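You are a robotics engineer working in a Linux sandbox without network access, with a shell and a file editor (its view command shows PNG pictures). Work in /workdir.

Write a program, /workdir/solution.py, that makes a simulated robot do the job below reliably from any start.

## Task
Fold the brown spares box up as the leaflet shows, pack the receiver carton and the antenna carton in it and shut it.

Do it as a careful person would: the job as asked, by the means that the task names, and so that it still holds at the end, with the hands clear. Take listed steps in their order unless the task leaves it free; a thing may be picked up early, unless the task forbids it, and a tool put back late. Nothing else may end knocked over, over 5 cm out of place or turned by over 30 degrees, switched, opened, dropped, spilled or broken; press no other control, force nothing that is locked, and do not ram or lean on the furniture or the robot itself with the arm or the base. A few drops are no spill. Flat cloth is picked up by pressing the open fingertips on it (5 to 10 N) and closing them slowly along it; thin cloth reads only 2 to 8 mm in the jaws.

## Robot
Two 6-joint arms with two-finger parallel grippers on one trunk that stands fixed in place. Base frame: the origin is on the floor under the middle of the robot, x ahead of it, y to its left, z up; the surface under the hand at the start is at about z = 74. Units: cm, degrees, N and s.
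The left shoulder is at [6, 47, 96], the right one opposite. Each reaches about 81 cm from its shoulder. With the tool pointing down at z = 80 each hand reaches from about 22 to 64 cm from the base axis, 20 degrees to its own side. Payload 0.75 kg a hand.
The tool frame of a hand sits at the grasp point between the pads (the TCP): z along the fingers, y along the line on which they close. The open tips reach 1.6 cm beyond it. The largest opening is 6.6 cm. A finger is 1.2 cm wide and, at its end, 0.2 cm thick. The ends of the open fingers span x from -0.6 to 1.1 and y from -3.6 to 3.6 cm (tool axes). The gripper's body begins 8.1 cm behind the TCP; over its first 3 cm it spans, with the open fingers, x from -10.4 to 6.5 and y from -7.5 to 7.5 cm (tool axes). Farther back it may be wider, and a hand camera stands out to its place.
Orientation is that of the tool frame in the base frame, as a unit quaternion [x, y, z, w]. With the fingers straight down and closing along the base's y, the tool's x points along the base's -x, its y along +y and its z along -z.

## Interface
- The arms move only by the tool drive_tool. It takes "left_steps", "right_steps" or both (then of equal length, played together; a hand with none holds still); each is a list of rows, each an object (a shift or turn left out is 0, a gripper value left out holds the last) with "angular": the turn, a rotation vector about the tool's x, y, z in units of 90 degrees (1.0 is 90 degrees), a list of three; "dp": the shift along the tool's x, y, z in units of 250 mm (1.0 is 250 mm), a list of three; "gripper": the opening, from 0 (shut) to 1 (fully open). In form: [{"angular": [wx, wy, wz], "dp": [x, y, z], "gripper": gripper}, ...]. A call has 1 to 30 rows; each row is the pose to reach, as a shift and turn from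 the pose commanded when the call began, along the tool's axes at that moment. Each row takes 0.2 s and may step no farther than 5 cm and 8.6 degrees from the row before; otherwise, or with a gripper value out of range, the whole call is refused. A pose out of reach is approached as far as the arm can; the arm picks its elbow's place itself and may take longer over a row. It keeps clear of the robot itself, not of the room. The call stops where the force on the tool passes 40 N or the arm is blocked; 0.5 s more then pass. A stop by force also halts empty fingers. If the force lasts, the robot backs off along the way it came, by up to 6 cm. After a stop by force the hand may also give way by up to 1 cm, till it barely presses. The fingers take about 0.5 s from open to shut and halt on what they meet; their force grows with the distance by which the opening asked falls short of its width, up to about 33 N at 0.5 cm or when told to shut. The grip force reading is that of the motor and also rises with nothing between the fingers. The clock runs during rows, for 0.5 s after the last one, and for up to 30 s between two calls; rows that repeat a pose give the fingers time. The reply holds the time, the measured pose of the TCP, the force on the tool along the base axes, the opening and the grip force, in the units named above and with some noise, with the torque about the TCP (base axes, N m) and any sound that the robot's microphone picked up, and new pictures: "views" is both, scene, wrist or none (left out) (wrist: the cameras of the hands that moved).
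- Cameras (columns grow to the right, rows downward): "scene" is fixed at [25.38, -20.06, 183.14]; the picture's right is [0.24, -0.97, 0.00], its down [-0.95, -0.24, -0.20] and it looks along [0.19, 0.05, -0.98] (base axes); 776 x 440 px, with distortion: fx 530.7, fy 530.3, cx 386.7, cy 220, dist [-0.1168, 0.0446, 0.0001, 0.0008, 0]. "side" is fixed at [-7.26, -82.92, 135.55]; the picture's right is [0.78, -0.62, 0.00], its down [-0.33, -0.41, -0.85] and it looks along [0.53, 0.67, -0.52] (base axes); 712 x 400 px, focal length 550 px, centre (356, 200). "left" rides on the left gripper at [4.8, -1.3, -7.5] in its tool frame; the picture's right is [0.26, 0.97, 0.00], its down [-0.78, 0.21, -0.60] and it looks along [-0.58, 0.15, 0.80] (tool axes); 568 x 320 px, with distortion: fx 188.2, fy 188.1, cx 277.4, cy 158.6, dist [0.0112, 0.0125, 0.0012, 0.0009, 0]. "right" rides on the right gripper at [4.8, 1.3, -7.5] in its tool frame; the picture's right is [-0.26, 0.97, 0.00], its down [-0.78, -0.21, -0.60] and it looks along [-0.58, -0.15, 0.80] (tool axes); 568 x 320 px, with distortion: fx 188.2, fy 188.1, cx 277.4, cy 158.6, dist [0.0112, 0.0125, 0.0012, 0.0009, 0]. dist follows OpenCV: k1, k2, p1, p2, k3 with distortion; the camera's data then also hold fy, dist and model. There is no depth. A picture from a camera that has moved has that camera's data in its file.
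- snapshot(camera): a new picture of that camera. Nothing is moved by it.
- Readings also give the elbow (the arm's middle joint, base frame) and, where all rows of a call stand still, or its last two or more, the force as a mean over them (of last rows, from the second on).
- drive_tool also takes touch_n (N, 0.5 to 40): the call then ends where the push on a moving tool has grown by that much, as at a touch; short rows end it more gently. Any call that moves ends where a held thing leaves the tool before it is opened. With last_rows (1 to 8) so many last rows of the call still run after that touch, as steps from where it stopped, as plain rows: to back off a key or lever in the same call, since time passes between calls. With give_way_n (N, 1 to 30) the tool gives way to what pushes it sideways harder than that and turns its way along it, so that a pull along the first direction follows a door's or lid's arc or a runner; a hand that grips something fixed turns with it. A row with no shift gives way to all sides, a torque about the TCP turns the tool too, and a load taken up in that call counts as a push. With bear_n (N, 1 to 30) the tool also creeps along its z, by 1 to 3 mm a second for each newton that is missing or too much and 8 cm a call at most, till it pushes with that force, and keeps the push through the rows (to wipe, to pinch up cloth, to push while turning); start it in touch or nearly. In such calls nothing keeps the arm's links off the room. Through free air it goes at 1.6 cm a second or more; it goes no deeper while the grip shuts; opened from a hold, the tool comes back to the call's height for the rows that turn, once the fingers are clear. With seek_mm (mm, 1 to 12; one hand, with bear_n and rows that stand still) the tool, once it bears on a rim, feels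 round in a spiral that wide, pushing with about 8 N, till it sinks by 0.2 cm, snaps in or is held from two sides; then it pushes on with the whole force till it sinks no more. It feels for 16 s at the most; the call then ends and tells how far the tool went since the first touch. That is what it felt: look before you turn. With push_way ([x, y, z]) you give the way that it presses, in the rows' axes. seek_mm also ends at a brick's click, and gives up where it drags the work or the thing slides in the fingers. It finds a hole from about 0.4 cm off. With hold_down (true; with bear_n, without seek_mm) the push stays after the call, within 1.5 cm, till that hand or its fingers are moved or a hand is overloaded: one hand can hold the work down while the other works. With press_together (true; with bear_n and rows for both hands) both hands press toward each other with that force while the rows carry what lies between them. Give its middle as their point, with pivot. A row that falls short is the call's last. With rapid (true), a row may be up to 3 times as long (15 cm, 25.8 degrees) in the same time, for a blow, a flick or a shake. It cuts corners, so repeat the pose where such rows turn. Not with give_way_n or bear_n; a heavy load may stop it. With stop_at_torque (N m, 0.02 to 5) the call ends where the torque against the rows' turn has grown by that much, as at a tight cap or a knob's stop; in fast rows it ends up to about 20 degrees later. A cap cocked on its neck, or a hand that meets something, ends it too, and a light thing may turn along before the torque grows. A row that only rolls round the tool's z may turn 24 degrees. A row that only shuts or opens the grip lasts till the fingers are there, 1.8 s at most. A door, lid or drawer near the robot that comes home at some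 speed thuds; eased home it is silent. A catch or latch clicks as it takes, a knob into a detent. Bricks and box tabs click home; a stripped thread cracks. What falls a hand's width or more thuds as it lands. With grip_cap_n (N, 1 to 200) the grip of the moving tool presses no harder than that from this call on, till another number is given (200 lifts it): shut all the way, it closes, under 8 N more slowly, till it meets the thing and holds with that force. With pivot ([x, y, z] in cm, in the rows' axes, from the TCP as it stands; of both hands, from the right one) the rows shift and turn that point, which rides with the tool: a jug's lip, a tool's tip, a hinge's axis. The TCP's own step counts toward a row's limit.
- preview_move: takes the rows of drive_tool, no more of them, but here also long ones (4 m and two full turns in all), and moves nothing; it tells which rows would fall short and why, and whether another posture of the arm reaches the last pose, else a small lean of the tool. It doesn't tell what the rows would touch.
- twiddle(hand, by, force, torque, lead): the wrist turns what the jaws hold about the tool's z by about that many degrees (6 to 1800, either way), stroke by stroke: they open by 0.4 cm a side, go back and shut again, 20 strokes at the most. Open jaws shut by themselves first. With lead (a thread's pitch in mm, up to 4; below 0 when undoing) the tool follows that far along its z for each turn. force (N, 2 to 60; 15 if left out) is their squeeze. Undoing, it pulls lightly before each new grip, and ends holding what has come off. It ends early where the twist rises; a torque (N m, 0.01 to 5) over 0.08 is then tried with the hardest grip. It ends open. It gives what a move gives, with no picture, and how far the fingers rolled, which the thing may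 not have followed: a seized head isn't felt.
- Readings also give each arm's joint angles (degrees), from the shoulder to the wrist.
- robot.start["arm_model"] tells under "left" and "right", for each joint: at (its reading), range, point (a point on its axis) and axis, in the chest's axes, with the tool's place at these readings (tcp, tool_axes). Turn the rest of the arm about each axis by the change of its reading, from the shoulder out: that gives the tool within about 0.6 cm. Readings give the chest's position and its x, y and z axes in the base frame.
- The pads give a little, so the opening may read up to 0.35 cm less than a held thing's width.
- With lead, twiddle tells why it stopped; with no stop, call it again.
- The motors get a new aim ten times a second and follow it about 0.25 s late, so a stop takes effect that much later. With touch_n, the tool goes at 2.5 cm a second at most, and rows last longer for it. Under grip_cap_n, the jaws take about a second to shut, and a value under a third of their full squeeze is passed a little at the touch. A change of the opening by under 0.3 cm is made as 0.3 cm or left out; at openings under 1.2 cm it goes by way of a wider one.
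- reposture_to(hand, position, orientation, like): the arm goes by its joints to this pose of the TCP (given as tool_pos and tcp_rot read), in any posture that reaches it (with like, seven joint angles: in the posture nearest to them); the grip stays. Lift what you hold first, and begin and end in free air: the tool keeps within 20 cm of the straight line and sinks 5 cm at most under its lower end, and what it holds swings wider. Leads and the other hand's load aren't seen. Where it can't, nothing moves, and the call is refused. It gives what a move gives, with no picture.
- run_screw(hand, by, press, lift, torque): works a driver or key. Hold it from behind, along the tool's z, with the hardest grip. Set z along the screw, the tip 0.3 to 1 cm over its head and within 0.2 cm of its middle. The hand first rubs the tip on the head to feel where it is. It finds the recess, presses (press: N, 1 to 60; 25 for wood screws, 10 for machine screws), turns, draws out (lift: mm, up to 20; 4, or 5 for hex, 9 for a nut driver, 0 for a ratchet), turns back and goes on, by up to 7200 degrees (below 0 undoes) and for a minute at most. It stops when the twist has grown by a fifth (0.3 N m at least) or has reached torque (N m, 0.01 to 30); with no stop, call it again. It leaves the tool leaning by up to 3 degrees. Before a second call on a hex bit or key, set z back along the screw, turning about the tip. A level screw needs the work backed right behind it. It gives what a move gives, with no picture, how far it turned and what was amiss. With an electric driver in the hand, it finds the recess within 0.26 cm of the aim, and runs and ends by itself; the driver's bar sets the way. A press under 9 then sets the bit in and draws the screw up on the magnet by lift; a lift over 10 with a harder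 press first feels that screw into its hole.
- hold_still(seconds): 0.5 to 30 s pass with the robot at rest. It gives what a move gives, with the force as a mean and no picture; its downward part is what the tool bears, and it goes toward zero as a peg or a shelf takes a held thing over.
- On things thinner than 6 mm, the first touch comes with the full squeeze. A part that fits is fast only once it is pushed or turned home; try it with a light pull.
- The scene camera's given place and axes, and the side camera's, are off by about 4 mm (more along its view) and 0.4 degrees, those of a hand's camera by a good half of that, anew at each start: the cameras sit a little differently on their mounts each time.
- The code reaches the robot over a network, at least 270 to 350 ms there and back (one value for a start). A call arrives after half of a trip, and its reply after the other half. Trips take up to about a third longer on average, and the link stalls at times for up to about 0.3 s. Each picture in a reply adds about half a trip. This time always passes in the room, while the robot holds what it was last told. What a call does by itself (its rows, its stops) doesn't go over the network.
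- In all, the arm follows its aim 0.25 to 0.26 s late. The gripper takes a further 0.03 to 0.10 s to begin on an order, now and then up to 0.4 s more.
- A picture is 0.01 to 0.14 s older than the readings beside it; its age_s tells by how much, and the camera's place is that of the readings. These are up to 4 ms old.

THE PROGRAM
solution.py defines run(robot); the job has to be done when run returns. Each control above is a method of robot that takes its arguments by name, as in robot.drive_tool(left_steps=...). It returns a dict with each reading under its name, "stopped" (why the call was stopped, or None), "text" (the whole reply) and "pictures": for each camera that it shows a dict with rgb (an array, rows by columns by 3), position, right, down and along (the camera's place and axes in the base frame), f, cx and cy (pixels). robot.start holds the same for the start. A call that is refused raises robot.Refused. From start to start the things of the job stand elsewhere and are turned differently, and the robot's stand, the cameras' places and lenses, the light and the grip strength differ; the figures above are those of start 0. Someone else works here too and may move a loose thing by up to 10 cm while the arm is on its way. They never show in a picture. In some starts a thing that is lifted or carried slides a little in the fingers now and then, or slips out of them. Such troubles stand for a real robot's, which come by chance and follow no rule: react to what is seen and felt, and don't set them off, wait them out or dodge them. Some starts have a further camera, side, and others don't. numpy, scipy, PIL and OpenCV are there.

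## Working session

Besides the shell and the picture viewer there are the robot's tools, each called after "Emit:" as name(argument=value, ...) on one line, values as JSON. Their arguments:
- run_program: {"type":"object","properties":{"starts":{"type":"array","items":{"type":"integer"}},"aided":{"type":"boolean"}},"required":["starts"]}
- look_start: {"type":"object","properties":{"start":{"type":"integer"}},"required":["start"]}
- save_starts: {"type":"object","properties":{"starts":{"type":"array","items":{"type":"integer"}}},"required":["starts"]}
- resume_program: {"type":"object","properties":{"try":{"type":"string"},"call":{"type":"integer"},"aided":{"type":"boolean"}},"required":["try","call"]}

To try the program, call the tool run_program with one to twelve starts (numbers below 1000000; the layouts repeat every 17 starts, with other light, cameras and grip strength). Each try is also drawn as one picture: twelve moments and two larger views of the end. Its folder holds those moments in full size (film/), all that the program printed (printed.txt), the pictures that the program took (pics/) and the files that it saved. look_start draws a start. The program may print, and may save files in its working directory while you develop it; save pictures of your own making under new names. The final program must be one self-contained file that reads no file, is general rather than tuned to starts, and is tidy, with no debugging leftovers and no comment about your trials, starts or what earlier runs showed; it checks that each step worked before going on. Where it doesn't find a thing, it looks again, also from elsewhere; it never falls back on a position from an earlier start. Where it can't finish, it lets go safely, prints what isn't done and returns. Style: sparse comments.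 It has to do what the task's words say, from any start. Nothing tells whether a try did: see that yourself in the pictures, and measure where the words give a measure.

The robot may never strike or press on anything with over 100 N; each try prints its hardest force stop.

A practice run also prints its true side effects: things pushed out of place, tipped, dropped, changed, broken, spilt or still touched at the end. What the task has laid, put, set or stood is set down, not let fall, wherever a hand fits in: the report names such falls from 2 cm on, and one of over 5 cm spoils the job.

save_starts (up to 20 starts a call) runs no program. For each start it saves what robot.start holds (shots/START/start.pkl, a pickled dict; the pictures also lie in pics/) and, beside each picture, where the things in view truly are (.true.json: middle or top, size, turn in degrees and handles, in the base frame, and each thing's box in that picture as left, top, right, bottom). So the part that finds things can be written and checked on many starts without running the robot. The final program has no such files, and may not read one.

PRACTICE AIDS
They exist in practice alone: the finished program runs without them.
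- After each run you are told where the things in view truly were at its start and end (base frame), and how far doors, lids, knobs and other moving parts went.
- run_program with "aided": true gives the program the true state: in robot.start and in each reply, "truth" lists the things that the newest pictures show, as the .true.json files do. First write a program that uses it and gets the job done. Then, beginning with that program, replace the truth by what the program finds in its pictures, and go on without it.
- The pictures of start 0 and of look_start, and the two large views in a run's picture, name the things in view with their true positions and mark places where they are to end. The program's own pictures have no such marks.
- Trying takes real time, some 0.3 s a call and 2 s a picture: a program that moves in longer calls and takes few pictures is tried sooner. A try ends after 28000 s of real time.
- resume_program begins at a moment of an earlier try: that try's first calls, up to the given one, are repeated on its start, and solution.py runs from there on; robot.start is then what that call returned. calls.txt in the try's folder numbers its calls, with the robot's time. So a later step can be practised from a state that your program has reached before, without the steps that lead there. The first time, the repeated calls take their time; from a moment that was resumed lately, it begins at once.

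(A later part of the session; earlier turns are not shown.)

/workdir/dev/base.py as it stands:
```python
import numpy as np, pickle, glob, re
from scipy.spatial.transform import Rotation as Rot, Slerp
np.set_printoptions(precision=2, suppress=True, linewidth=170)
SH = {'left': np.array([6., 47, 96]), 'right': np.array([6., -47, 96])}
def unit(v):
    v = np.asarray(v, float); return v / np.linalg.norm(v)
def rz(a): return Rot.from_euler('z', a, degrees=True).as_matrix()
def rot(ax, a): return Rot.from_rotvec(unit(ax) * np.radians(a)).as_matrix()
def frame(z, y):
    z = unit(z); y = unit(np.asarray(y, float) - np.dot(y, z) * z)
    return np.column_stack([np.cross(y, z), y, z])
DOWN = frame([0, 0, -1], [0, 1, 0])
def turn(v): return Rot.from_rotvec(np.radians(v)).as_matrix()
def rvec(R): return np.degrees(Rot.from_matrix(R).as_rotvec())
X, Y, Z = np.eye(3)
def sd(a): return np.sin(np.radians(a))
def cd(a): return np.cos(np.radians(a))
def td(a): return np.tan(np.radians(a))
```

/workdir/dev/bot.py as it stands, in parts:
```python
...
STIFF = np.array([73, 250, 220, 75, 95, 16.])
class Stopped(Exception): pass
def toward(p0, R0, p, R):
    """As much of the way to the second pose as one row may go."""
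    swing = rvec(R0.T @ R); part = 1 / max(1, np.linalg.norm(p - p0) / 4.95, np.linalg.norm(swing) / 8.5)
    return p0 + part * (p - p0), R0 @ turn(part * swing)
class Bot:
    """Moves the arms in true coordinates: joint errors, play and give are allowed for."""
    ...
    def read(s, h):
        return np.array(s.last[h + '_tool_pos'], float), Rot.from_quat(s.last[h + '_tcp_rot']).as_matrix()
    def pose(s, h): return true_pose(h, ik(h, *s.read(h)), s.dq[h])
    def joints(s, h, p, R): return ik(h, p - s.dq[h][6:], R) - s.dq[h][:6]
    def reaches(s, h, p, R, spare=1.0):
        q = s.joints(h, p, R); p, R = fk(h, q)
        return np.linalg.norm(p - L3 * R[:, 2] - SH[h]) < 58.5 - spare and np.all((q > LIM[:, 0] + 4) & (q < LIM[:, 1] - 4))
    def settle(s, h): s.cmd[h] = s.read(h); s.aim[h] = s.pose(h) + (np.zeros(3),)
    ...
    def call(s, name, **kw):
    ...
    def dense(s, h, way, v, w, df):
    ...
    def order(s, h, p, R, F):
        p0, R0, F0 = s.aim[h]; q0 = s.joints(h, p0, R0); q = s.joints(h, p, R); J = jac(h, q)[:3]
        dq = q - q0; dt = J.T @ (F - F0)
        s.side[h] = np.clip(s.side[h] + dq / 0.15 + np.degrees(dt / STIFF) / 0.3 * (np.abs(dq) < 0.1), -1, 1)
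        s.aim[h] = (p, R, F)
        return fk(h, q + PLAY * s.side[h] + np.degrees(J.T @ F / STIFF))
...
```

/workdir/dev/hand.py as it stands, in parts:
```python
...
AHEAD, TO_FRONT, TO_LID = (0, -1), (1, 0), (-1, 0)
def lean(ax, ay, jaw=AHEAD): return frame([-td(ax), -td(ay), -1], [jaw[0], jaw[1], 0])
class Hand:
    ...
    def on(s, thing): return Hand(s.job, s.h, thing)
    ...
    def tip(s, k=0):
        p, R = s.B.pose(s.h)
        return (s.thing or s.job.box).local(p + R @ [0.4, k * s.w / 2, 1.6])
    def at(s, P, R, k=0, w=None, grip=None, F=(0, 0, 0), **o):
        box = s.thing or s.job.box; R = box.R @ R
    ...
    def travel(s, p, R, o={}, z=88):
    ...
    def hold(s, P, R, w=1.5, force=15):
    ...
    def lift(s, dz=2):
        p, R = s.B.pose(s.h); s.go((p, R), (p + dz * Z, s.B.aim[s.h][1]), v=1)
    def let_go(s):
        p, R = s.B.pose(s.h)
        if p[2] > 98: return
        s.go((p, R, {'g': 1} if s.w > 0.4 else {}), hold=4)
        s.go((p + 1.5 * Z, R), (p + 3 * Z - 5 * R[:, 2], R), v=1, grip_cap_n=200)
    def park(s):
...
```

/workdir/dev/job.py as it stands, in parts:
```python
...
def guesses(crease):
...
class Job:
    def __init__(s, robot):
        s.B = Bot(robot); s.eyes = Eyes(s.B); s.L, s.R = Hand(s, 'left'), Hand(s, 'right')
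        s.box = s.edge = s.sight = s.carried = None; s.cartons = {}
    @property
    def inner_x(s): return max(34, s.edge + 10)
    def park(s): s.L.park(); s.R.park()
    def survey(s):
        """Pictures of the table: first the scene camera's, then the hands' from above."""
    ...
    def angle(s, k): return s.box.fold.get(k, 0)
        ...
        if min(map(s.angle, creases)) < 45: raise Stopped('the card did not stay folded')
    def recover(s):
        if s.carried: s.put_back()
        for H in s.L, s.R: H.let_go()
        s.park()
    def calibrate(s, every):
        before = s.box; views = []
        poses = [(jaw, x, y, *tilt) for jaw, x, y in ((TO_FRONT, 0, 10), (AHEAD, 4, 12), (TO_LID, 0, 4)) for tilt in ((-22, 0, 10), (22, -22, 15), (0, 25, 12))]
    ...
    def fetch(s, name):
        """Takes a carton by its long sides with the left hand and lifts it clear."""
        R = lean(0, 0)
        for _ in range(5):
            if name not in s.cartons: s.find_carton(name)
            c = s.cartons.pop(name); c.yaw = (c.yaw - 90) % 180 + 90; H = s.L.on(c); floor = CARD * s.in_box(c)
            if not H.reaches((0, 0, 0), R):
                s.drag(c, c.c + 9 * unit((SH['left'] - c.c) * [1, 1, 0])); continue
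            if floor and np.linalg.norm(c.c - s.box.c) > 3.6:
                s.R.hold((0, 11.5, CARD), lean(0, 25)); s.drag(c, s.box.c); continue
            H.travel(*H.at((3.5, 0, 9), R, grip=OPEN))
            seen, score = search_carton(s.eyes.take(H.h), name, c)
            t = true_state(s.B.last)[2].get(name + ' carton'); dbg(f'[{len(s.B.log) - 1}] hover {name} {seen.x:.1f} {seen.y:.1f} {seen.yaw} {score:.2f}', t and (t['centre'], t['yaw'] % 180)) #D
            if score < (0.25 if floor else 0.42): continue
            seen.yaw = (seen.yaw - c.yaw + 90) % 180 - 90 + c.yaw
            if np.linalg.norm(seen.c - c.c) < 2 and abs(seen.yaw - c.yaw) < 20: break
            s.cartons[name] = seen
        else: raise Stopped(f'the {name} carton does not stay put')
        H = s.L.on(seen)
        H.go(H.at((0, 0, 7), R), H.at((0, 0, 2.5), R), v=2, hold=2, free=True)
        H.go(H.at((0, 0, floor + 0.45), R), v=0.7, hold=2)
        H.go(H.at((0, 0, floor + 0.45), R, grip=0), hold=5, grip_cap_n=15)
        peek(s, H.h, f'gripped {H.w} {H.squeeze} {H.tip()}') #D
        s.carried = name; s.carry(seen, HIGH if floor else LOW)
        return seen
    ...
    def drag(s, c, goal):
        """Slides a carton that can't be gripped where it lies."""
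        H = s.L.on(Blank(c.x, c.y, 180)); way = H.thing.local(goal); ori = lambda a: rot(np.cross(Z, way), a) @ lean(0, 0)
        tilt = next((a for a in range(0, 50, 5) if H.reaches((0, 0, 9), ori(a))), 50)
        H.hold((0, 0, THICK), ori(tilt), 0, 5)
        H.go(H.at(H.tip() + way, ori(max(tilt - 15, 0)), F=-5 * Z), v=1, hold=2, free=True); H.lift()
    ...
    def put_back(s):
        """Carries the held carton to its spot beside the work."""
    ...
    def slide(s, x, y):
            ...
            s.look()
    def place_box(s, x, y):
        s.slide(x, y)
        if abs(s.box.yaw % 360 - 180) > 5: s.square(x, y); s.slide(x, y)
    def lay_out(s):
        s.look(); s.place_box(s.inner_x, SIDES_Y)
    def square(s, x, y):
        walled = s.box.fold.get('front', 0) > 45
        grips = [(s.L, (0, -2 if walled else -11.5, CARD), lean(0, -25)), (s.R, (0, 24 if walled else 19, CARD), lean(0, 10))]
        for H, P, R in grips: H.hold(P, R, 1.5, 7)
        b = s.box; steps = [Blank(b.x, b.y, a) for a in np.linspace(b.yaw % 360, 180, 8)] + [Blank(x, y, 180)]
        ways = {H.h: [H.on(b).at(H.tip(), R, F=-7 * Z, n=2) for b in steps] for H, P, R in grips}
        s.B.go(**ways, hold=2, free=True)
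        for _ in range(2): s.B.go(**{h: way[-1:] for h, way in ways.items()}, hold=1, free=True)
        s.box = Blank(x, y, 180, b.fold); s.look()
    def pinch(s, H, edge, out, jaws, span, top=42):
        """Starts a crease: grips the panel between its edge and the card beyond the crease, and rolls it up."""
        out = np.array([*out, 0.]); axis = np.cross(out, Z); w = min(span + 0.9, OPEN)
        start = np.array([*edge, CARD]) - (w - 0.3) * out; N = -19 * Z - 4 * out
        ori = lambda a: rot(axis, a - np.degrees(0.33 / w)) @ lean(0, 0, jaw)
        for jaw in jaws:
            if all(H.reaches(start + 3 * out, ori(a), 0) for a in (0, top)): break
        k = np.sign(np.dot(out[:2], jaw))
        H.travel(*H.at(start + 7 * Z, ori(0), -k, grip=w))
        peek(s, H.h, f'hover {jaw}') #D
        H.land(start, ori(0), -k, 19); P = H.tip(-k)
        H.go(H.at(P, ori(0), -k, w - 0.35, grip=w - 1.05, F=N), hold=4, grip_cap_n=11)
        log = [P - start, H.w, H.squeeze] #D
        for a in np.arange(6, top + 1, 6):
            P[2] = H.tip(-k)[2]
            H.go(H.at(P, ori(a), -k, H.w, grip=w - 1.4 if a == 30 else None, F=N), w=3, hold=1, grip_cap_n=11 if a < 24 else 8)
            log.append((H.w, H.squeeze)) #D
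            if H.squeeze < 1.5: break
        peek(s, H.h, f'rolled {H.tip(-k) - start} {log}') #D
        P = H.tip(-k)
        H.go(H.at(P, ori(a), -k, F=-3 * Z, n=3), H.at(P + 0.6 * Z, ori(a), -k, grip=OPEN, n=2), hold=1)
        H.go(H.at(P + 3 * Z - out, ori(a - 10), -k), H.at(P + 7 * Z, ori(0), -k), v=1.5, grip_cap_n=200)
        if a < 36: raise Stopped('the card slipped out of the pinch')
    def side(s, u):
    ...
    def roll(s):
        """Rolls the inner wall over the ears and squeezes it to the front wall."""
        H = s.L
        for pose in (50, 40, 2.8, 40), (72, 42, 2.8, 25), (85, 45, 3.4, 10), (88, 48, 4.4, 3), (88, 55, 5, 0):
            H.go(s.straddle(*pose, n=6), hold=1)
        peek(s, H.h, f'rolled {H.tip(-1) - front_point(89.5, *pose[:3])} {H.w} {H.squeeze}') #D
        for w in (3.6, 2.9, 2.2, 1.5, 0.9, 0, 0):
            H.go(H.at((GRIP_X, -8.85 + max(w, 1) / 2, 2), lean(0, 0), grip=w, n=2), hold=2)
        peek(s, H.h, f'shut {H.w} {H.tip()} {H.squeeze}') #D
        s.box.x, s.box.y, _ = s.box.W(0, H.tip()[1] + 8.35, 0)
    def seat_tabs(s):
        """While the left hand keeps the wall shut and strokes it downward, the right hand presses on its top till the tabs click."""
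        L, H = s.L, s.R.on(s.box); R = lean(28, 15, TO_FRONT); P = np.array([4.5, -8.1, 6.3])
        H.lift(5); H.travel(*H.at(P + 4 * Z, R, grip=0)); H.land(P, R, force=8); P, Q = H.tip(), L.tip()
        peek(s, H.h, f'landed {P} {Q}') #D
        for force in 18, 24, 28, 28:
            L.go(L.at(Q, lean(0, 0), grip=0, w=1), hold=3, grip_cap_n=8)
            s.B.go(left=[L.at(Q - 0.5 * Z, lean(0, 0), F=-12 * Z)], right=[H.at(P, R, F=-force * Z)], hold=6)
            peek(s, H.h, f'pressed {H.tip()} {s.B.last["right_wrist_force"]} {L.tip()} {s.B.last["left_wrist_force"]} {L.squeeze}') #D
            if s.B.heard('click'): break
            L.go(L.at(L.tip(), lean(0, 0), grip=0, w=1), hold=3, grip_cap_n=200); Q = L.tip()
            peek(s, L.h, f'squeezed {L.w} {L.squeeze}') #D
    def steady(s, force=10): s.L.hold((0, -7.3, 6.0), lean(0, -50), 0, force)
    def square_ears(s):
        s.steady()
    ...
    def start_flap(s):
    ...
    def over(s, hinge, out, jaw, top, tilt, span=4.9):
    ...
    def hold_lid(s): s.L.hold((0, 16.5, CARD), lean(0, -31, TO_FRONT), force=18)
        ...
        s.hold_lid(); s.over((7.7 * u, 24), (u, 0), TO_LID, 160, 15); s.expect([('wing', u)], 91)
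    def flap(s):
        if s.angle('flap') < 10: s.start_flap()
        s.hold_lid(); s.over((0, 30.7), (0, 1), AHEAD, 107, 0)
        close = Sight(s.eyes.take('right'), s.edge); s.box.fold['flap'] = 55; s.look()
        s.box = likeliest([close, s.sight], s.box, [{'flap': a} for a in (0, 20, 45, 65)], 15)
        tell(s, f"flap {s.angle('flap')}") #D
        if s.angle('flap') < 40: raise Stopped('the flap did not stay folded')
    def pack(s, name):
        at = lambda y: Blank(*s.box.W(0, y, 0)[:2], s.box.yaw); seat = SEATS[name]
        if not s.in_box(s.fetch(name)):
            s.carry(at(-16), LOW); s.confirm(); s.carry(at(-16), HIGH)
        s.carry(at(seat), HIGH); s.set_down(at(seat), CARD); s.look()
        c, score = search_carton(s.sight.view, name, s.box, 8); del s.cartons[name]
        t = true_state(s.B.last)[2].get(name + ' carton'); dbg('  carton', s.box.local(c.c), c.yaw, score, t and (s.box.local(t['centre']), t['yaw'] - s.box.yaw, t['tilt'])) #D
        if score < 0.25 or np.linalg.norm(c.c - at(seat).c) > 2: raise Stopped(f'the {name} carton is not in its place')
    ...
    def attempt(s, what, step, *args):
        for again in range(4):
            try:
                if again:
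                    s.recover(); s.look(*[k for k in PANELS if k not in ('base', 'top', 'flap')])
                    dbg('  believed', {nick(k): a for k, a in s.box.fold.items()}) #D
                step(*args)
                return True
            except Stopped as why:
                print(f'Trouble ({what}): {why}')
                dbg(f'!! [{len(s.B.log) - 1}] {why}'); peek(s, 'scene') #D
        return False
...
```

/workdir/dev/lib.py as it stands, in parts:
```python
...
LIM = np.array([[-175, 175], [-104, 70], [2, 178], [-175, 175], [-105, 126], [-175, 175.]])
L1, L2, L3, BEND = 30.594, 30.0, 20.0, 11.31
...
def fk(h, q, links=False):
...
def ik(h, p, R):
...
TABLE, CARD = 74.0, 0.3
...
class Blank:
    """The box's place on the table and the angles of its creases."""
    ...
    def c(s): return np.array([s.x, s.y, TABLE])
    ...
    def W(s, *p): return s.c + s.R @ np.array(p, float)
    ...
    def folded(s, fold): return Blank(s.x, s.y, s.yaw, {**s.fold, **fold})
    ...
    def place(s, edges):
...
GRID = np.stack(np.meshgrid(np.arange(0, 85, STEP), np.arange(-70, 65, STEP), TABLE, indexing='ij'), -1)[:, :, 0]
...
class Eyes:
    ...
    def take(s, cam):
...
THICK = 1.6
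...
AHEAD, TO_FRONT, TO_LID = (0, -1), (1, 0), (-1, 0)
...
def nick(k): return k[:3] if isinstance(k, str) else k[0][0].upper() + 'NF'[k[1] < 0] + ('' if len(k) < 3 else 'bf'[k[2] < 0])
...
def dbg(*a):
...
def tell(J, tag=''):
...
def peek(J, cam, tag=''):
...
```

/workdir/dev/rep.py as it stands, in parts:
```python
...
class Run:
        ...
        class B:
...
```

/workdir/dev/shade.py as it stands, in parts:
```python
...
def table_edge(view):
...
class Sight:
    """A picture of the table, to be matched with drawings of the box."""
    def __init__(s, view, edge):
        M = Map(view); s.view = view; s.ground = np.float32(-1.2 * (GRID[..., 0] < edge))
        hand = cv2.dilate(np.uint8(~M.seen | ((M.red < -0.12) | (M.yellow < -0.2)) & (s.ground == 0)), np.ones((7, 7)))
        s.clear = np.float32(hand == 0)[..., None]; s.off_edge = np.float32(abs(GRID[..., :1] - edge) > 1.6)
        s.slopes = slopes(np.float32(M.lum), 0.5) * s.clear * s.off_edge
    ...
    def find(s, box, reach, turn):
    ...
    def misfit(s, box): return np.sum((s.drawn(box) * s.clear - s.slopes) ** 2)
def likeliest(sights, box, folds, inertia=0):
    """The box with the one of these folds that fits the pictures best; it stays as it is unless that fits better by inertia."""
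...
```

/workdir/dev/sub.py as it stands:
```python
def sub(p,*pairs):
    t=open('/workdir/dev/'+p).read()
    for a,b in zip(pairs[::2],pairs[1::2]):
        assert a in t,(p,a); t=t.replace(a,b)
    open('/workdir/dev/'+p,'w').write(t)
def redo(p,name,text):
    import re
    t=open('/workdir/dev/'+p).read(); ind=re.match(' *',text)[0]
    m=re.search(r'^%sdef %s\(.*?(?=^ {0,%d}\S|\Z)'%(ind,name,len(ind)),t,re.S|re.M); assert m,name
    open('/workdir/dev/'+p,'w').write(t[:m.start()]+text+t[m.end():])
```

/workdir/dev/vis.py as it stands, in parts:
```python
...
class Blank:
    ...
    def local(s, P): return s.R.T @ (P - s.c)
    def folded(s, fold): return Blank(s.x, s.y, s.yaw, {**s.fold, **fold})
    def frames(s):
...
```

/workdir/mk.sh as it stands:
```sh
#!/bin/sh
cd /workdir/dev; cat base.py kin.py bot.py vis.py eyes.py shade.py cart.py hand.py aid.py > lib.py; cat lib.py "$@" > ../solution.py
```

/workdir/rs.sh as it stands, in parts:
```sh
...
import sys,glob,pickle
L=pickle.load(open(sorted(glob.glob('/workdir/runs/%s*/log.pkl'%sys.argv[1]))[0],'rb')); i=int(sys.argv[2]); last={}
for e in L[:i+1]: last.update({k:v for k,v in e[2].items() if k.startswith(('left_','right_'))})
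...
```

```bash
cd /workdir
cat > /tmp/p.py <<'EOF'
import sys; sys.path.insert(0,'/workdir/dev')
from sub import *
redo('bot.py','go','''    def send(s, ways, **options):
        """Plays these rows in one call; gives the reply, and per hand the state after each row."""
        states = {h: [] for h in ways}
        for h, way in ways.items():
            p0, R0 = s.cmd[h]; rows = options[h + '_steps'] = []
            for p, R, F, grip in way:
                p, R = s.cmd[h] = toward(*s.cmd[h], *s.order(h, p, R, F))
                rows.append({'dp': (R0.T @ (p - p0) / 25).tolist(), 'angular': (rvec(R0.T @ R) / 90).tolist()})
                if grip is not None: rows[-1]['gripper'] = float(grip)
                states[h].append((s.cmd[h], s.aim[h], s.side[h]))
        return s.call('drive_tool', **options), states
    def resync(s, h, part):
        """Takes this part of the gap between aim and reading to be an error in the pose that is thought commanded."""
        s.cmd[h] = fk(h, ik(h, *s.cmd[h]) + part * (ik(h, *s.read(h)) - s.joints(h, *s.aim[h][:2])))
    def go(s, v=3.0, w=6.0, df=4.0, hold=0, left=None, right=None, free=False, carry=False, **options):
        ways = {h: s.dense(h, way, v, w, df) for h, way in (('left', left), ('right', right)) if way}
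        total = max(map(len, ways.values())) + hold; done = 0
        for way in ways.values(): way += [way[-1]] * (total - len(way))
        while done < total:
            r, states = s.send({h: way[done:done + 24] for h, way in ways.items()}, **options)
            odd = [l for l in r['text'].split('\\n') if re.search('reach|sound|heard|click|thud', l)] #D
            if odd: dbg(f'  [{len(s.log) - 1}] NOTE', [l[:150] for l in odd]) #D
            short = re.findall(r'(left|right) hand out of reach.*?row (\\d+)', r['text']); played = 24
            if r['stopped']:
                for h in ways: s.settle(h)
                if carry or 'left the tool' not in r['stopped']: raise Stopped(r['stopped'])
                played = int(re.search(r'row (\\d+)', r['stopped'] + ' row 24')[1])
                dbg('  left the tool') #D
            elif short:
                played = int(short[0][1])
                for h in ways: s.cmd[h], s.aim[h], s.side[h] = states[h][played - 1]
                for h, _ in short:
                    s.resync(h, 1)
                    if np.linalg.norm(s.pose(h)[0] - s.aim[h][0]) > 5:
                        s.settle(h); raise Stopped(f'the way of the {h} arm is barred')
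            done += played
        for h in ways:
            if free and not short: s.resync(h, 0.8)
''')
redo('bot.py','reaches','''    def reaches(s, h, p, R):
        q = s.joints(h, p, R); p, R = fk(h, q); body = p + BODY @ R.T
        clear = np.all((body[:, 0] > DECK_X + 0.8) | (body[:, 2] > DECK_Z + 0.8))
        return clear and np.linalg.norm(p - L3 * R[:, 2] - SH[h]) < 57.5 and np.all((q > LIM[:, 0] + 4) & (q < LIM[:, 1] - 4))
''')
sub('bot.py','class Stopped','''DECK_X, DECK_Z = 18, 83.3
BODY = np.array([(x, u * y, z) for x, y, z in ((6.3, 2.5, -7), (3, 7.5, -8), (-3.5, 7.5, -8), (-11.8, 2.2, -9)) for u in (1, -1)])
class Stopped''',
"def reaches(s, h, p, R):","def reaches(s, h, p, R, spare=1.0):","< 57.5 and","< 58.5 - spare and")
sub('hand.py','    def let_go(s):','''    def back_off(s, far):
        p, R = s.B.aim[s.h][:2]; s.go((p - far * R[:, 2], R), v=1.5, grip_cap_n=200)
    def let_go(s):''',
"s.go((p + 1.5 * Z, R), (p + 3 * Z - 5 * R[:, 2], R), v=1, grip_cap_n=200)","s.lift(2); s.back_off(6)")
sub('shade.py',"s.clear = np.float32(hand == 0)[..., None]; s.off_edge = np.float32(abs(GRID[..., :1] - edge) > 1.6)",
"""deck = view.p[0] + (DECK_X - view.p[0]) * (view.p[2] - TABLE) / (view.p[2] - DECK_Z)
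        s.clear = np.float32(hand == 0)[..., None]; s.off_edge = np.float32((abs(GRID[..., :1] - edge) > 1.6) & (GRID[..., :1] > deck + 1))""",
"((M.red < -0.12) | (M.yellow < -0.2)) &","((M.red < -0.12) | (M.yellow < -0.2) | (M.lum < -1.8)) &")
redo('job.py','look','''    def locate(s):
        """Finds the box near its last place, else anywhere, else with the hands' cameras."""
        searches = [(s.box, 13, 14)] * bool(s.box) + [(Blank(50, -10, 180, s.box and s.box.fold), 35, 180)]; best = 0.3, None
        for view in s.survey():
            s.edge = s.edge or table_edge(view); s.sight = Sight(view, s.edge)
            for search in searches:
                box, score = s.sight.find(*search); score *= 1 if view.cam == 'scene' else 0.4
                if score > best[0]: best = score, box
                if score > 0.45: break
            s.score = best[0] #D
            if best[1]: return best[1]
        raise Stopped('the box is not in sight')
    def look(s, *creases):
        """Finds the box, and checks these creases against the picture."""
        box = s.locate()
        for _ in range(3):
            s.box = box
            for k in creases: box = likeliest([s.sight], box, guesses(k), 15)
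            if box is s.box: break
            box = s.sight.find(box, 2, 2)[0]
        s.B.log[-1][2]['box'] = vars(s.box.folded({})); tell(s, f'look {s.score:.2f} ' + ' '.join(f'{nick(k)}:{s.box.fold.get(k, 0):.0f}' for k in creases if len(creases) < 5)) #D
''')
redo('job.py','recover','''    def recover(s):
        if s.carried: s.put_back()
        for H in s.R, s.L, s.R:
            with suppress(Stopped): H.let_go(); H.park()
        s.park()
''')
sub('base.py','from scipy.spatial','from contextlib import suppress\nfrom scipy.spatial')
redo('job.py','place_box','''    def place_box(s, x, y):
        for _ in range(3):
            if abs(s.box.yaw % 360 - 180) < 5: break
            if s.box.y < y - 4: s.slide(max(x, s.box.x - 6), y)
            s.square(x, y)
        s.slide(x, y)
''')
redo('job.py','square','''    def square(s, x, y):
        """Turns the box square under two fingers, and takes it to its place."""
        b = s.box; inward = lambda y: (-np.clip(28 - b.W(0, y, 0)[0], 0, 6), y, CARD)
        if s.angle('front') > 45: grips = [(s.L, (0, -1.5, CARD), lean(0, -10), 5), (s.R, inward(24), lean(0, 10), 13)]
        else: grips = [(s.L, inward(-11.5), lean(0, -25), 6), (s.R, inward(19), lean(0, 10), 13)]
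        for H, P, R, force in grips: H.hold(P, R, 1.5, force)
        steps = [Blank(b.x, b.y, a) for a in np.linspace(b.yaw % 360, 180, 8)]
        ways = {H.h: [H.on(b).at(H.tip(), R, F=-force * Z, n=2) for b in steps] for H, P, R, force in grips}
        s.B.go(**ways, hold=2, free=True)
        for _ in range(2): s.B.go(**{h: way[-1:] for h, way in ways.items()}, hold=1, free=True)
        s.box = steps[-1].folded(b.fold); s.look()
''')
sub('job.py','def square(s, x, y):\n        """Turns the box square under two fingers, and takes it to its place."""','def square(s):\n        """Turns the box square under two fingers."""','s.square(x, y)','s.square()',
"s.drag(c, c.c + 9 * unit((SH['left'] - c.c) * [1, 1, 0])); continue","s.drag(c, c.c + 9 * unit([34, 30, TABLE] - c.c)); continue",
"tilt = next((a for a in range(0, 50, 5) if H.reaches((0, 0, 9), ori(a))), 50)","tilt = next((a for a in range(0, 50, 5) if all(H.reaches((0, 0, z), ori(a)) for z in (THICK, 9))), 50)",
"R = lean(28, 15, TO_FRONT); P = np.array([4.5, -8.1, 6.3])\n        H.lift(5); H.travel(*H.at(P + 4 * Z, R, grip=0)); H.land",
"R = lean(36, 18, TO_FRONT); P = np.array([4.8, -8.1, 6.3])\n        H.lift(5); H.travel(*H.at(P + Z - 8 * R[:, 2], R, grip=0)); H.land",
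"            peek(s, L.h, f'squeezed {L.w} {L.squeeze}') #D\n","            peek(s, L.h, f'squeezed {L.w} {L.squeeze}') #D\n        H.lift(1); H.back_off(8)\n",
"ori = lambda a: rot(axis, a - np.degrees(0.33 / w)) @ lean(0, 0, jaw)","ori = lambda a: rot(axis, a - np.degrees(0.33 / w) + (0, 1.5, -1.5, 3)[s.tries]) @ lean(0, 0, jaw)",
"s.cartons = {}\n","s.cartons = {}; s.tries = 0\n","for again in range(4):","for s.tries in range(4):","if again:","if s.tries:")
EOF
python3 /tmp/p.py; ./mk.sh job.py
cat > /tmp/t.py <<'EOF'
import sys,json,time; sys.path.insert(0,'/workdir/dev'); sys.path.insert(0,'/workdir')
from rep import *
r=Run('059')
for j in (68,87,89):
    v=r.view(j); sg=Sight(v,19); b,sc=sg.find(Blank(50,-10,180),35,180); print(j,v.cam,b.x,b.y,b.yaw,sc, sg.find(Blank(29.8,-7.3,152) if j>70 else Blank(33,-8,145),13,14)[1])
import re
for name,edge in (('060',23),('057',28),('050',28)):
    r=Run(name); txt=open(r.dir+'/dbg.txt').read()
    js=[int(j) for j in re.findall(r'\[(\d+)\] over [^\n]*fla=(?:9|10)\d',txt)]
    js=[[k for k in r.pics if k>j][0] for j in js]+[int(j) for j in re.findall(r'\[(\d+)\] hover \(0, -1\)[^\n]*top=[89]',txt)]
    for j in js:
        v=r.view(j); sg=Sight(v,edge); b=r.box(j); m=np.array([min(sg.misfit(Blank(b.x,b.y+d,b.yaw,{**b.fold,'flap':a})) for d in (-.4,0,.4)) for a in range(0,75,5)]); print(name,j,v.cam,np.int32(m-m.min()))
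EOF
python3 /tmp/t.py
```

```text
68 scene 33.09463273920119 -8.003745116526261 145.39999999999998 0.7633261 0.7691432
87 scene 29.684552513062954 -7.216824013739824 152.4 0.7787753 0.7786798
89 left 68.11367409909144 7.894018787890673 87.39999999999999 0.38586757 0.3735704
060 665 right [ 37  44  49  51  55  57  57  47  31   9  17   0  61 118 144]
060 486 right [  0   4   7  12  17  18  22  22  27  50  79  99 111 126 139]
060 686 right [ 13  16  18  20  24  23  28  19   0   1   0  17  53 117 136]
060 703 right [ 12  15  16  15  20  19  17  12   1   0   0  23  82 110 121]
060 720 right [ 13  15  15  19  19  22  18  13   6   0   3  37  74 117 127]
057 625 right [ 31  41  48  50  51  51  53  57  49  38  10   0  37  84 130]
057 464 right [  0   2   4   6   8   4  10  17  21  39  67  82  94 108 126]
050 647 right [ 30  39  44  48  48  49  53  49  46  26  14   0  44 105 147]
050 457 right [  0   0   1   1   6  15  16  23  39  62  80  88  96 111 124]
```

```bash
cd /workdir; cat > /tmp/p.py <<'EOF'
import sys; sys.path.insert(0,'/workdir/dev')
from sub import *
redo('job.py','place_box','''    def place_box(s, x, y):
        s.slide(x, y)
        for _ in range(3):
            if abs(s.box.yaw % 360 - 180) < 5: break
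            s.square(); s.slide(x, y)
''')
redo('job.py','flap','''    def flap(s):
        if s.angle('flap') < 10 and s.tries > 1: s.start_flap()
        s.hold_lid(); s.over((0, 30.7), (0, 1), AHEAD, 107, 0)
        close = Sight(s.eyes.take('right'), s.edge); s.box.fold['flap'] = 55; s.look()
        fits = [(close.misfit(s.box.moved(d * Y).folded({'flap': a})), a) for a in (0, 20, 45, 50, 55) for d in (-0.4, 0, 0.4)]
        s.box.fold['flap'] = min(fits)[1]
        tell(s, f"flap {s.angle('flap')}") #D
        if s.angle('flap') < 40: raise Stopped('the flap did not stay folded')
''')
sub('vis.py',"    def folded(s, fold)","    def moved(s, P): return Blank(*s.W(*P)[:2], s.yaw, s.fold)\n    def folded(s, fold)")
sub('job.py',"at = lambda y: Blank(*s.box.W(0, y, 0)[:2], s.box.yaw)","at = lambda y: s.box.moved(y * Y)","s.box.x, s.box.y, _ = s.box.W(0, H.tip()[1] + 8.35, 0)","s.box = s.box.moved((H.tip()[1] + 8.35) * Y)")
EOF
python3 /tmp/p.py; ./mk.sh job.py; grep -n "free='" dev/job.py; python3 -c "import solution"
```

```text
(no output)
```

Emit:
run_program(starts=[46], aided=true)

```text
start 46: the program ran to its end; ended at 1848 s after 807 calls; force stops 2, the hardest at 40 N; side effects: none; picture: runs/061_start46/film.png
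truly, at the start (base frame, cm): brown spares box middle [33.3, -8.1, 74.1], turned 145.0 degrees; receiver carton middle [25.2, 24.2, 74.8], turned -62.0 degrees; brown spares box inside top [33.2, -8.2, 74.3], turned 145.0 degrees; antenna carton middle [36.9, 29.8, 74.8], turned 119.0 degrees; brown spares box front wall middle [39.8, 1.4, 74.1], turned to -0.0 degrees (shut 90.0, open 0.0); brown spares box wall top middle [41.7, 4.0, 74.1], turned to -0.0 degrees (shut 90.0, open 0.0); brown spares box right front ear middle [30.6, 7.4, 74.1], turned to -0.0 degrees (shut 90.0, open 0.0); brown spares box right side middle [24.2, -1.8, 74.1], turned to -0.0 degrees (shut 90.0, open 0.0); brown spares box inner wall middle [43.5, 6.6, 74.1], turned to -0.0 degrees (shut 90.0, open 0.0); brown spares box left front ear middle [48.7, -5.1, 74.1], turned to -0.0 degrees (shut 90.0, open 0.0); brown spares box left side middle [42.3, -14.4, 74.1], turned to -0.0 degrees (shut 90.0, open 0.0); brown spares box back wall middle [26.7, -17.6, 74.1], turned to -0.0 degrees (shut 90.0, open 0.0); brown spares box right back ear middle [17.8, -11.1, 74.1], turned to 0.0 degrees (shut 90.0, open 0.0); box leaflet middle [63.6, -1.1, 87.3], turned -98.0 degrees; brown spares box left back ear middle [35.9, -23.6, 74.1], turned to 0.0 degrees (shut 90.0, open 0.0); grey cell spacer middle [44.0, 48.5, 75.0], turned -90.0 degrees
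truly, at the end (base frame, cm): brown spares box middle [38.8, 9.8, 74.1], turned 177.0 degrees; receiver carton middle [38.4, 6.6, 75.1], turned -4.0 degrees; brown spares box inside top [38.8, 9.6, 74.3], turned 177.0 degrees; antenna carton middle [38.7, 12.5, 75.1], turned 176.0 degrees; grey cell spacer middle [44.0, 48.5, 75.0], turned -90.0 degrees; orange t-shirt middle [38.3, -67.2, 78.0], its own corners (two of the hem, then the upper outer ends) [[39.3, -55.5, 74.2], [40.2, -68.3, 74.2], [27.9, -57.1, 74.2], [45.4, -59.9, 74.1]], the middle of its top edge [35.9, -80.6, 74.5], 13% lying open; brown spares box wall top middle [39.3, 18.1, 79.8], turned to 91.4 degrees (shut 90.0, open 0.0); brown spares box right front ear middle [34.1, 18.4, 77.0], turned to 89.6 degrees (shut 90.0, open 0.0); brown spares box front wall middle [39.3, 18.5, 77.0], turned to 89.5 degrees (shut 90.0, open 0.0); brown spares box inner wall middle [39.3, 17.8, 77.0], turned to 87.9 degrees (shut 90.0, open 0.0); blue pack lid middle [52.7, 48.5, 75.7], turned -90.0 degrees; brown spares box lid flap middle [39.3, 17.3, 77.0], turned to 86.2 degrees (shut 90.0, open 0.0); brown spares box left front ear middle [44.5, 17.8, 77.0], turned to 89.6 degrees (shut 90.0, open 0.0); cell holder middle [46.0, 67.0, 79.4], turned -90.0 degrees; brown spares box right side middle [30.7, 10.2, 77.0], turned to 89.5 degrees (shut 90.0, open 0.0); brown spares box lid middle [38.8, 9.1, 79.6], turned to 93.7 degrees (shut 90.0, open 0.0)
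truly, parts that move: brown spares box front wall turns from 90 (shut) to 0 (open) degrees: -0 at the start, -0.2 to 90.5 on the way, 89.5 at the end; brown spares box wall top turns from 90 (shut) to 0 (open) degrees: -0 at the start, -0 to 96.5 on the way, 91.4 at the end; brown spares box right front ear turns from 90 (shut) to 0 (open) degrees: -0 at the start, -0.6 to 153.3 on the way, 89.6 at the end; brown spares box right side turns from 90 (shut) to 0 (open) degrees: -0 at the start, -0 to 134.4 on the way, 89.5 at the end; brown spares box inner wall turns from 90 (shut) to 0 (open) degrees: -0 at the start, -0 to 106.7 on the way, 87.9 at the end; brown spares box left front ear turns from 90 (shut) to 0 (open) degrees: -0 at the start, -0 to 144.7 on the way, 89.6 at the end; brown spares box left side turns from 90 (shut) to 0 (open) degrees: -0 at the start, -0 to 130.8 on the way, 89.5 at the end; brown spares box back wall turns from 90 (shut) to 0 (open) degrees: -0 at the start, -0.3 to 90.4 on the way, 87.9 at the end
Trouble (put the receiver carton aside): the receiver carton is not in the jaws
Trouble (put the receiver carton aside): the receiver carton is not in the jaws
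Trouble (lay the blank square): stopped in row 14 (right hand): the force on the tool passed its limit at 40 N (the readings are from after the stop); the commanded pose is now the measured one
Trouble (fold the near side up): stopped in row 3 (right hand): the force on the tool passed its limit at 40 N (the readings are from after the stop); the commanded pose is now the measured one
Trouble (fold the flap in): the flap did not stay folded
```

```bash
cd /workdir; cat > dev/brief.py <<'EOF'
import sys,glob,re
# brief.py RUN [from-pattern] [to-pattern]: compact log
d=sorted(glob.glob('/workdir/runs/%s*'%sys.argv[1]))
for d in d:
    print('####',d); on=len(sys.argv)<3; prev={}
    for l in open(d+'/dbg.txt'):
        if len(sys.argv)>2 and re.search(sys.argv[2],l): on=True
        if len(sys.argv)>3 and on and re.search(sys.argv[3],l): break
        l=l.rstrip().replace('np.float64','').replace('array','').replace('out of reach, approached as far as the arm can','').replace('; the commanded pose is now the measured one','')
        m=re.search(r'confirm (\S+) (\S+)',l)
        if m and float(m[1])-float(m[2])<0.03: continue
        if '|' in l:
            a,b=l.split('|'); f=dict(re.findall(r'(\w+)=(-?\d+)',b)); ch=' '.join(f'{k}={v}' for k,v in f.items() if abs(int(v)-int(prev.get(k,0)))>1); prev.update(f)
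            e=re.search(r'd\((.*?),(.*?),(.*?)\)',b); big=e and (max(abs(float(e[1])),abs(float(e[2])))>0.35 or abs(float(e[3]))>1.5)
            if re.match(r'\[\d+\] (hover \(|above|rest|down|gripped)',a) and not big and not ch: continue
            if 'rolled [' in a and '), ' in a: a=re.sub(r'\[\(\[.*?\]\), ','',a); a=re.sub(r'[\(\[\]\)]|(?<=\d),','',a)
            l=a+(re.sub(r' ?\w+=-?\d+','',b) if big or 'look' in a and not ch else '')+' '+ch
            l=re.sub(r' +',' ',l)
            if not big: l=re.sub(r' d\(.*?\)','',l)
        if on: print(l[:190])
EOF
python3 dev/brief.py 061
```

```text
#### /workdir/runs/061_start46
== [0] find the blank
[3] look 0.67 (33.3,-8.1,145) d(0.7,0.3,-0) 
== [3] learn the arms' errors
[30] look 0.67 (33.3,-8.1,145) d(0.8,0.3,-0) 
calibrated [189, 102, 98, 92, 40, 79, 48, 66, 76, 78, 127] 0.92 [-0.98 -0.04 -0.25  3.59  2.5   0.55  0.75  0.11 -0.05] [ 0.73  0.06 -0.06 -1.08 -0.41  0.13  0.05 -0.19 -0.  ]
  edge 18.0 dense [-0.02 -0.08  0.  ]
[31] calibrated 
== [31] put the receiver carton aside
[32] scene receiver 25.2 24.2 117 0.86
[41] scene receiver 32.0 28.2 117 0.64
[44] left receiver 32.5 28.2 117 0.65
[47] right receiver 39.8 6.8 45 0.00
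[49] hover receiver 32.5 27.8 120 0.54 ([32.5, 28.3, 74.8], 118.0)
!! [54] the receiver carton is not in the jaws
[55] 
[60] look 0.74 (33.3,-8.1,145) 
  believed {}
[61] scene receiver 32.0 28.5 120 0.66
[64] left receiver 32.2 28.5 117 0.69
[67] right receiver 36.8 9.8 78 0.00
[69] hover receiver 32.2 28.0 120 0.56 ([32.3, 28.5, 74.8], 119.0)
!! [74] the receiver carton is not in the jaws
[75] 
[80] look 0.74 (33.3,-8.1,145) 
  believed {}
[81] scene receiver 31.8 28.8 117 0.68
[84] left receiver 32.0 28.8 117 0.70
[87] right receiver 39.5 6.8 165 0.00
[89] hover receiver 32.0 28.2 120 0.57 ([32.1, 28.7, 74.8], 120.0)
== [103] put the antenna carton aside
[105] scene antenna 35.0 37.8 114 0.82
[107] hover antenna 35.5 36.8 114 0.64 ([35.1, 37.4, 74.8], 114.0)
== [121] lay the blank square
[123] look 0.74 (33.3,-8.1,145) 
!! [135] stopped in row 14 (right hand): the force on the tool passed its limit at 40 N (the readings are from after the stop)
[136] (34.2,-7.8,164) d(-0.5,-0.8,19) 
[145] look 0.62 (34.4,-8.7,163) 
  believed {}
[146] look 0.70 (34.4,-8.7,163) 
[165] look 0.68 (36.8,-9.3,176) 
[176] look 0.67 (34.1,-8.1,177) 
== [176] learn the arms' errors
[217] look 0.68 (34.1,-8.1,177) 
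calibrated [267, 122, 140, 108, 101, 94, 96, 91, 118, 86, 66, 110, 73, 103, 90, 72, 144, 120, 160] 0.88 [-0.76  0.1  -0.41  3.63  2.41  0.83  0.93  0.28  0.02] [ 0.68 -0.09  0.07 -1.17 -0.43
  edge 17.75 dense [ 0.09 -0.09  0.  ]
[218] calibrated 
== [218] fold the far side up
234 rolled -0.51 0.39 0.1 6.08 9.5 6.04 9.5, 6.0 9.3, 6.0 8.2, 5.97 7.5, 5.62 5.7, 5.55 4.2, 5.36 7.1 SF=41
[238] look 0.57 (33.9,-8.4,176) 
[251] mid [-0.85 0.44 0.06] (33.6,-8.6,174) d(0.5,0.1,-1) SF=88
[257] over [ 0.23 -0.03 0.14] (33.6,-8.6,174) d(0.5,0.1,-1) SF=131
[263] look 0.70 SF:74 (33.6,-8.6,174) 
== [263] fold the near side up
[274] look 0.72 (38.8,-7.3,172) 
!! [287] stopped in row 3 (right hand): the force on the tool passed its limit at 40 N (the readings are from after the stop)
[288] (39.6,-7.4,175) d(-0.7,-0.2,3) 
[297] look 0.74 (39.7,-7.3,175) 
  believed {'SF': 74}
[308] look 0.74 (38.7,-7.8,175) 
[311] hover (1, 0) SF=75
324 rolled 0.07 -0.03 0. 6.19 9.7 6.19 9.2, 6.16 9.4, 6.12 8.7, 6.08 8.3, 6.0 6.2, 5.24 0.1 SN=14
[329] look 0.67 (38.7,-7.8,175) 
[342] mid [ 0.95 -0.23 -0.02] SN=89
[348] over [-0.3 -0.02 0.01] SN=134
[354] look 0.73 SN:74 (38.9,-7.8,176) 
== [354] start the inner wall
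[365] look 0.73 (38.5,0.5,176) 
[367] hover (0, -1) SN=78
381 rolled 0.16 -0.26 0.07 5.85 5.9 5.85 5.6, 5.85 5.4, 5.81 4.6, 5.81 5.2, 5.78 7.1, 5.74 6.5, 5.66 6.5 top=9 inn=37
[385] look 0.73 inn=14
== [385] fold the back ears in
[397] ear [-0.16 0.06 0.02] SN=73 ENb=145
[403] ear [ 0.06 0.16 -0.06] SF=72 ENb=79 EFb=146
[409] look 0.71 ENb:79 EFb:79 (38.6,-0.1,176) 
== [409] fold the front ears in
[421] ear [ 0.1 -0.09 -0.14] (39.0,0.3,176) d(-0.2,-0.7,0) SN=75 ENf=153 EFb=79
[427] ear [ 0.06 -0. -0.12] (39.0,0.3,176) d(-0.2,-0.7,0) SF=74 ENf=83 EFf=145
[432] look 0.78 ENf:79 EFf:79 (39.0,0.3,176) 
== [432] roll the front wall over
[444] up SF=72 ENf=86 EFf=86 fro=80 inn=27
[447] rest ENf=83 EFf=78 fro=39 inn=16
[454] braced [-0.14 4.06 4.11] 2.66 0.1 (39.2,0.5,175) d(0.0,-0.4,-1) SN=92 SF=91 ENf=88 ENb=80 EFf=87 fro=32
[457] up (39.3,0.5,175) d(-0.1,-0.5,-1) ENf=90 EFf=90 fro=90 inn=24
  left the tool
[465] rolled [-4.04 -0.05 0.14] 4.14 0.5 (39.3,0.5,175) d(-0.1,-0.5,-1) SN=90 ENb=78 EFb=79 fro=88 top=96 inn=45
[473] shut 1.37 [-3.83 -8.4 1.75] 13.2 (39.2,0.6,175) d(0.0,-0.5,-1) SN=88 EFb=74 fro=90 top=71 inn=103
[481] landed [ 4.88 -8.2 6.01] [-3.91 -8.61 1.81] (39.2,0.6,175) d(0.0,-0.5,-1) top=74 inn=106
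  [483] NOTE ['heard: click, click']
[484] pressed [ 4.83 -8.13 5.78] [3.1, 7.8, 21.2] [-3.7 -8.7 0.5] [1.6, -3.6, 8.8] 8.0 (39.3,0.7,175) d(-0.1,-0.6,-1) top=90 inn=90
[493] open 4.98 [-4. -7.23 1.37] 0.1 (39.2,0.7,175) d(0.0,-0.6,-1) inn=88
[496] look 0.81 fro:90 (39.2,0.7,175) 
== [496] fold the back wall up
[508] ear [-0.2 0.08 -0.17] ENb=158
[514] ear [ 0.28 -0.16 -0.09] ENb=87 EFb=161
[520] look 0.82 ENb:89 EFb:89 (39.3,0.7,175) 
[532] look 0.78 (34.5,7.9,178) 
[534] hover (0, -1) EFb=88
548 rolled 0.37 0.48 -0. 4.98 4.1 4.98 3.5, 4.94 3.0, 4.9 2.8, 4.9 1.7, 4.86 7.9, 4.83 7.4, 4.79 6.4 fla=44
[552] look 0.77 fla=19
[563] up 88 (34.6,8.5,179) d(0.2,-0.4,0) bac=87 lid=14 fla=25
[575] look 0.75 fla=20
== [575] fold the far wing in
592 rolled -0.33 0.28 0.02 5.05 6.2 5.02 5.9, 5.02 4.9, 4.98 4.0, 4.98 4.2, 4.75 6.0, 4.67 4.1, 4.64 8.0 WF=42
[597] look 0.73 (34.5,8.4,179) 
[612] over [-0.04 0.11 -0.05] WF=160
[620] look 0.73 WF:91 (34.6,8.2,178) 
== [620] fold the near wing in
[632] look 0.76 (38.2,8.8,177) d(0.1,-0.4,0) 
[635] hover (1, 0) (38.2,8.8,177) d(0.1,-0.4,0) WF=88
649 rolled 0.68 0.12 0.01 5.24 10.1 5.21 9.7, 5.21 9.6, 5.17 8.6, 5.09 7.2, 5.05 6.5, 5.02 6.8, 4.83 6.1 (38.1,8.8,176) d(0.2,-0.4,-1) t1 WN=45
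[654] look 0.76 (38.4,9.0,177) 
[670] over [-0.06 -0.09 0. ] WN=161
[678] look 0.78 WN:91 (38.4,9.0,177) 
== [678] fold the flap in
[693] over [-0.15 -0.09 0.01] WN=90 fla=106
[701] look 0.79 fla=57
[701] flap 0 
!! [701] the flap did not stay folded
[702] 
[703] look 0.81 (38.5,8.9,177) 
  believed {'SF': 89, 'SN': 89, 'inn': 92, 'ENb': 89, 'EFb': 89, 'ENf': 90, 'EFf': 90, 'fro': 90, 'top': 88, 'fla': 0, 'WF': 91, 'WN': 91}
[718] over [-0.28 -0.02 -0.05] fla=104
[726] look 0.79 fla=58
[726] flap 50 
== [726] pack the receiver carton
[728] hover receiver 30.0 53.2 0 0.83 ([29.2, 53.2, 74.8], 179.0)
[745] look 0.79 (38.5,8.9,177) 
  carton [0.41 2.87 0.  ] 177 0.835261 (([0.42, 2.82, 1.1 ]), (-180.42728999510817), 0)
== [745] pack the antenna carton
[747] hover antenna 29.8 43.2 0 0.79 ([29.0, 43.3, 74.8], 0.0)
[764] look 0.78 (38.5,8.9,177) 
  carton [ 0.29 -3.16  0.  ] 177 0.6318338 (([ 0.48, -2.9 ,  1.1 ]), (-0.42728999510816834), 0)
== [764] shut the lid
[775] up bac=90 lid=12 fla=70
[777] rest fla=58
[780] up 
[782] bent ENb=90 lid=27
[788] watch 64 55 lid=60
[791] horn [ 0.01 -7.6 6.46] lid=64 fla=101
[793] in [-0.2 -7.33 5.18] (38.8,9.7,177) d(-0.3,-0.6,-0) lid=68 fla=109
[795] in [-0.19 -7.34 5.14] (38.8,9.8,177) d(-0.3,-0.7,-0) lid=72 fla=111
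[798] watch 78.0 90 lid=77 fla=97
[801] shut [ 0.23 -6.2 5.79] bac=88 lid=93 fla=87
[807] look 0.90 bac:90 lid:90 (38.8,9.8,177) d(0.1,-0.4,0) 
```

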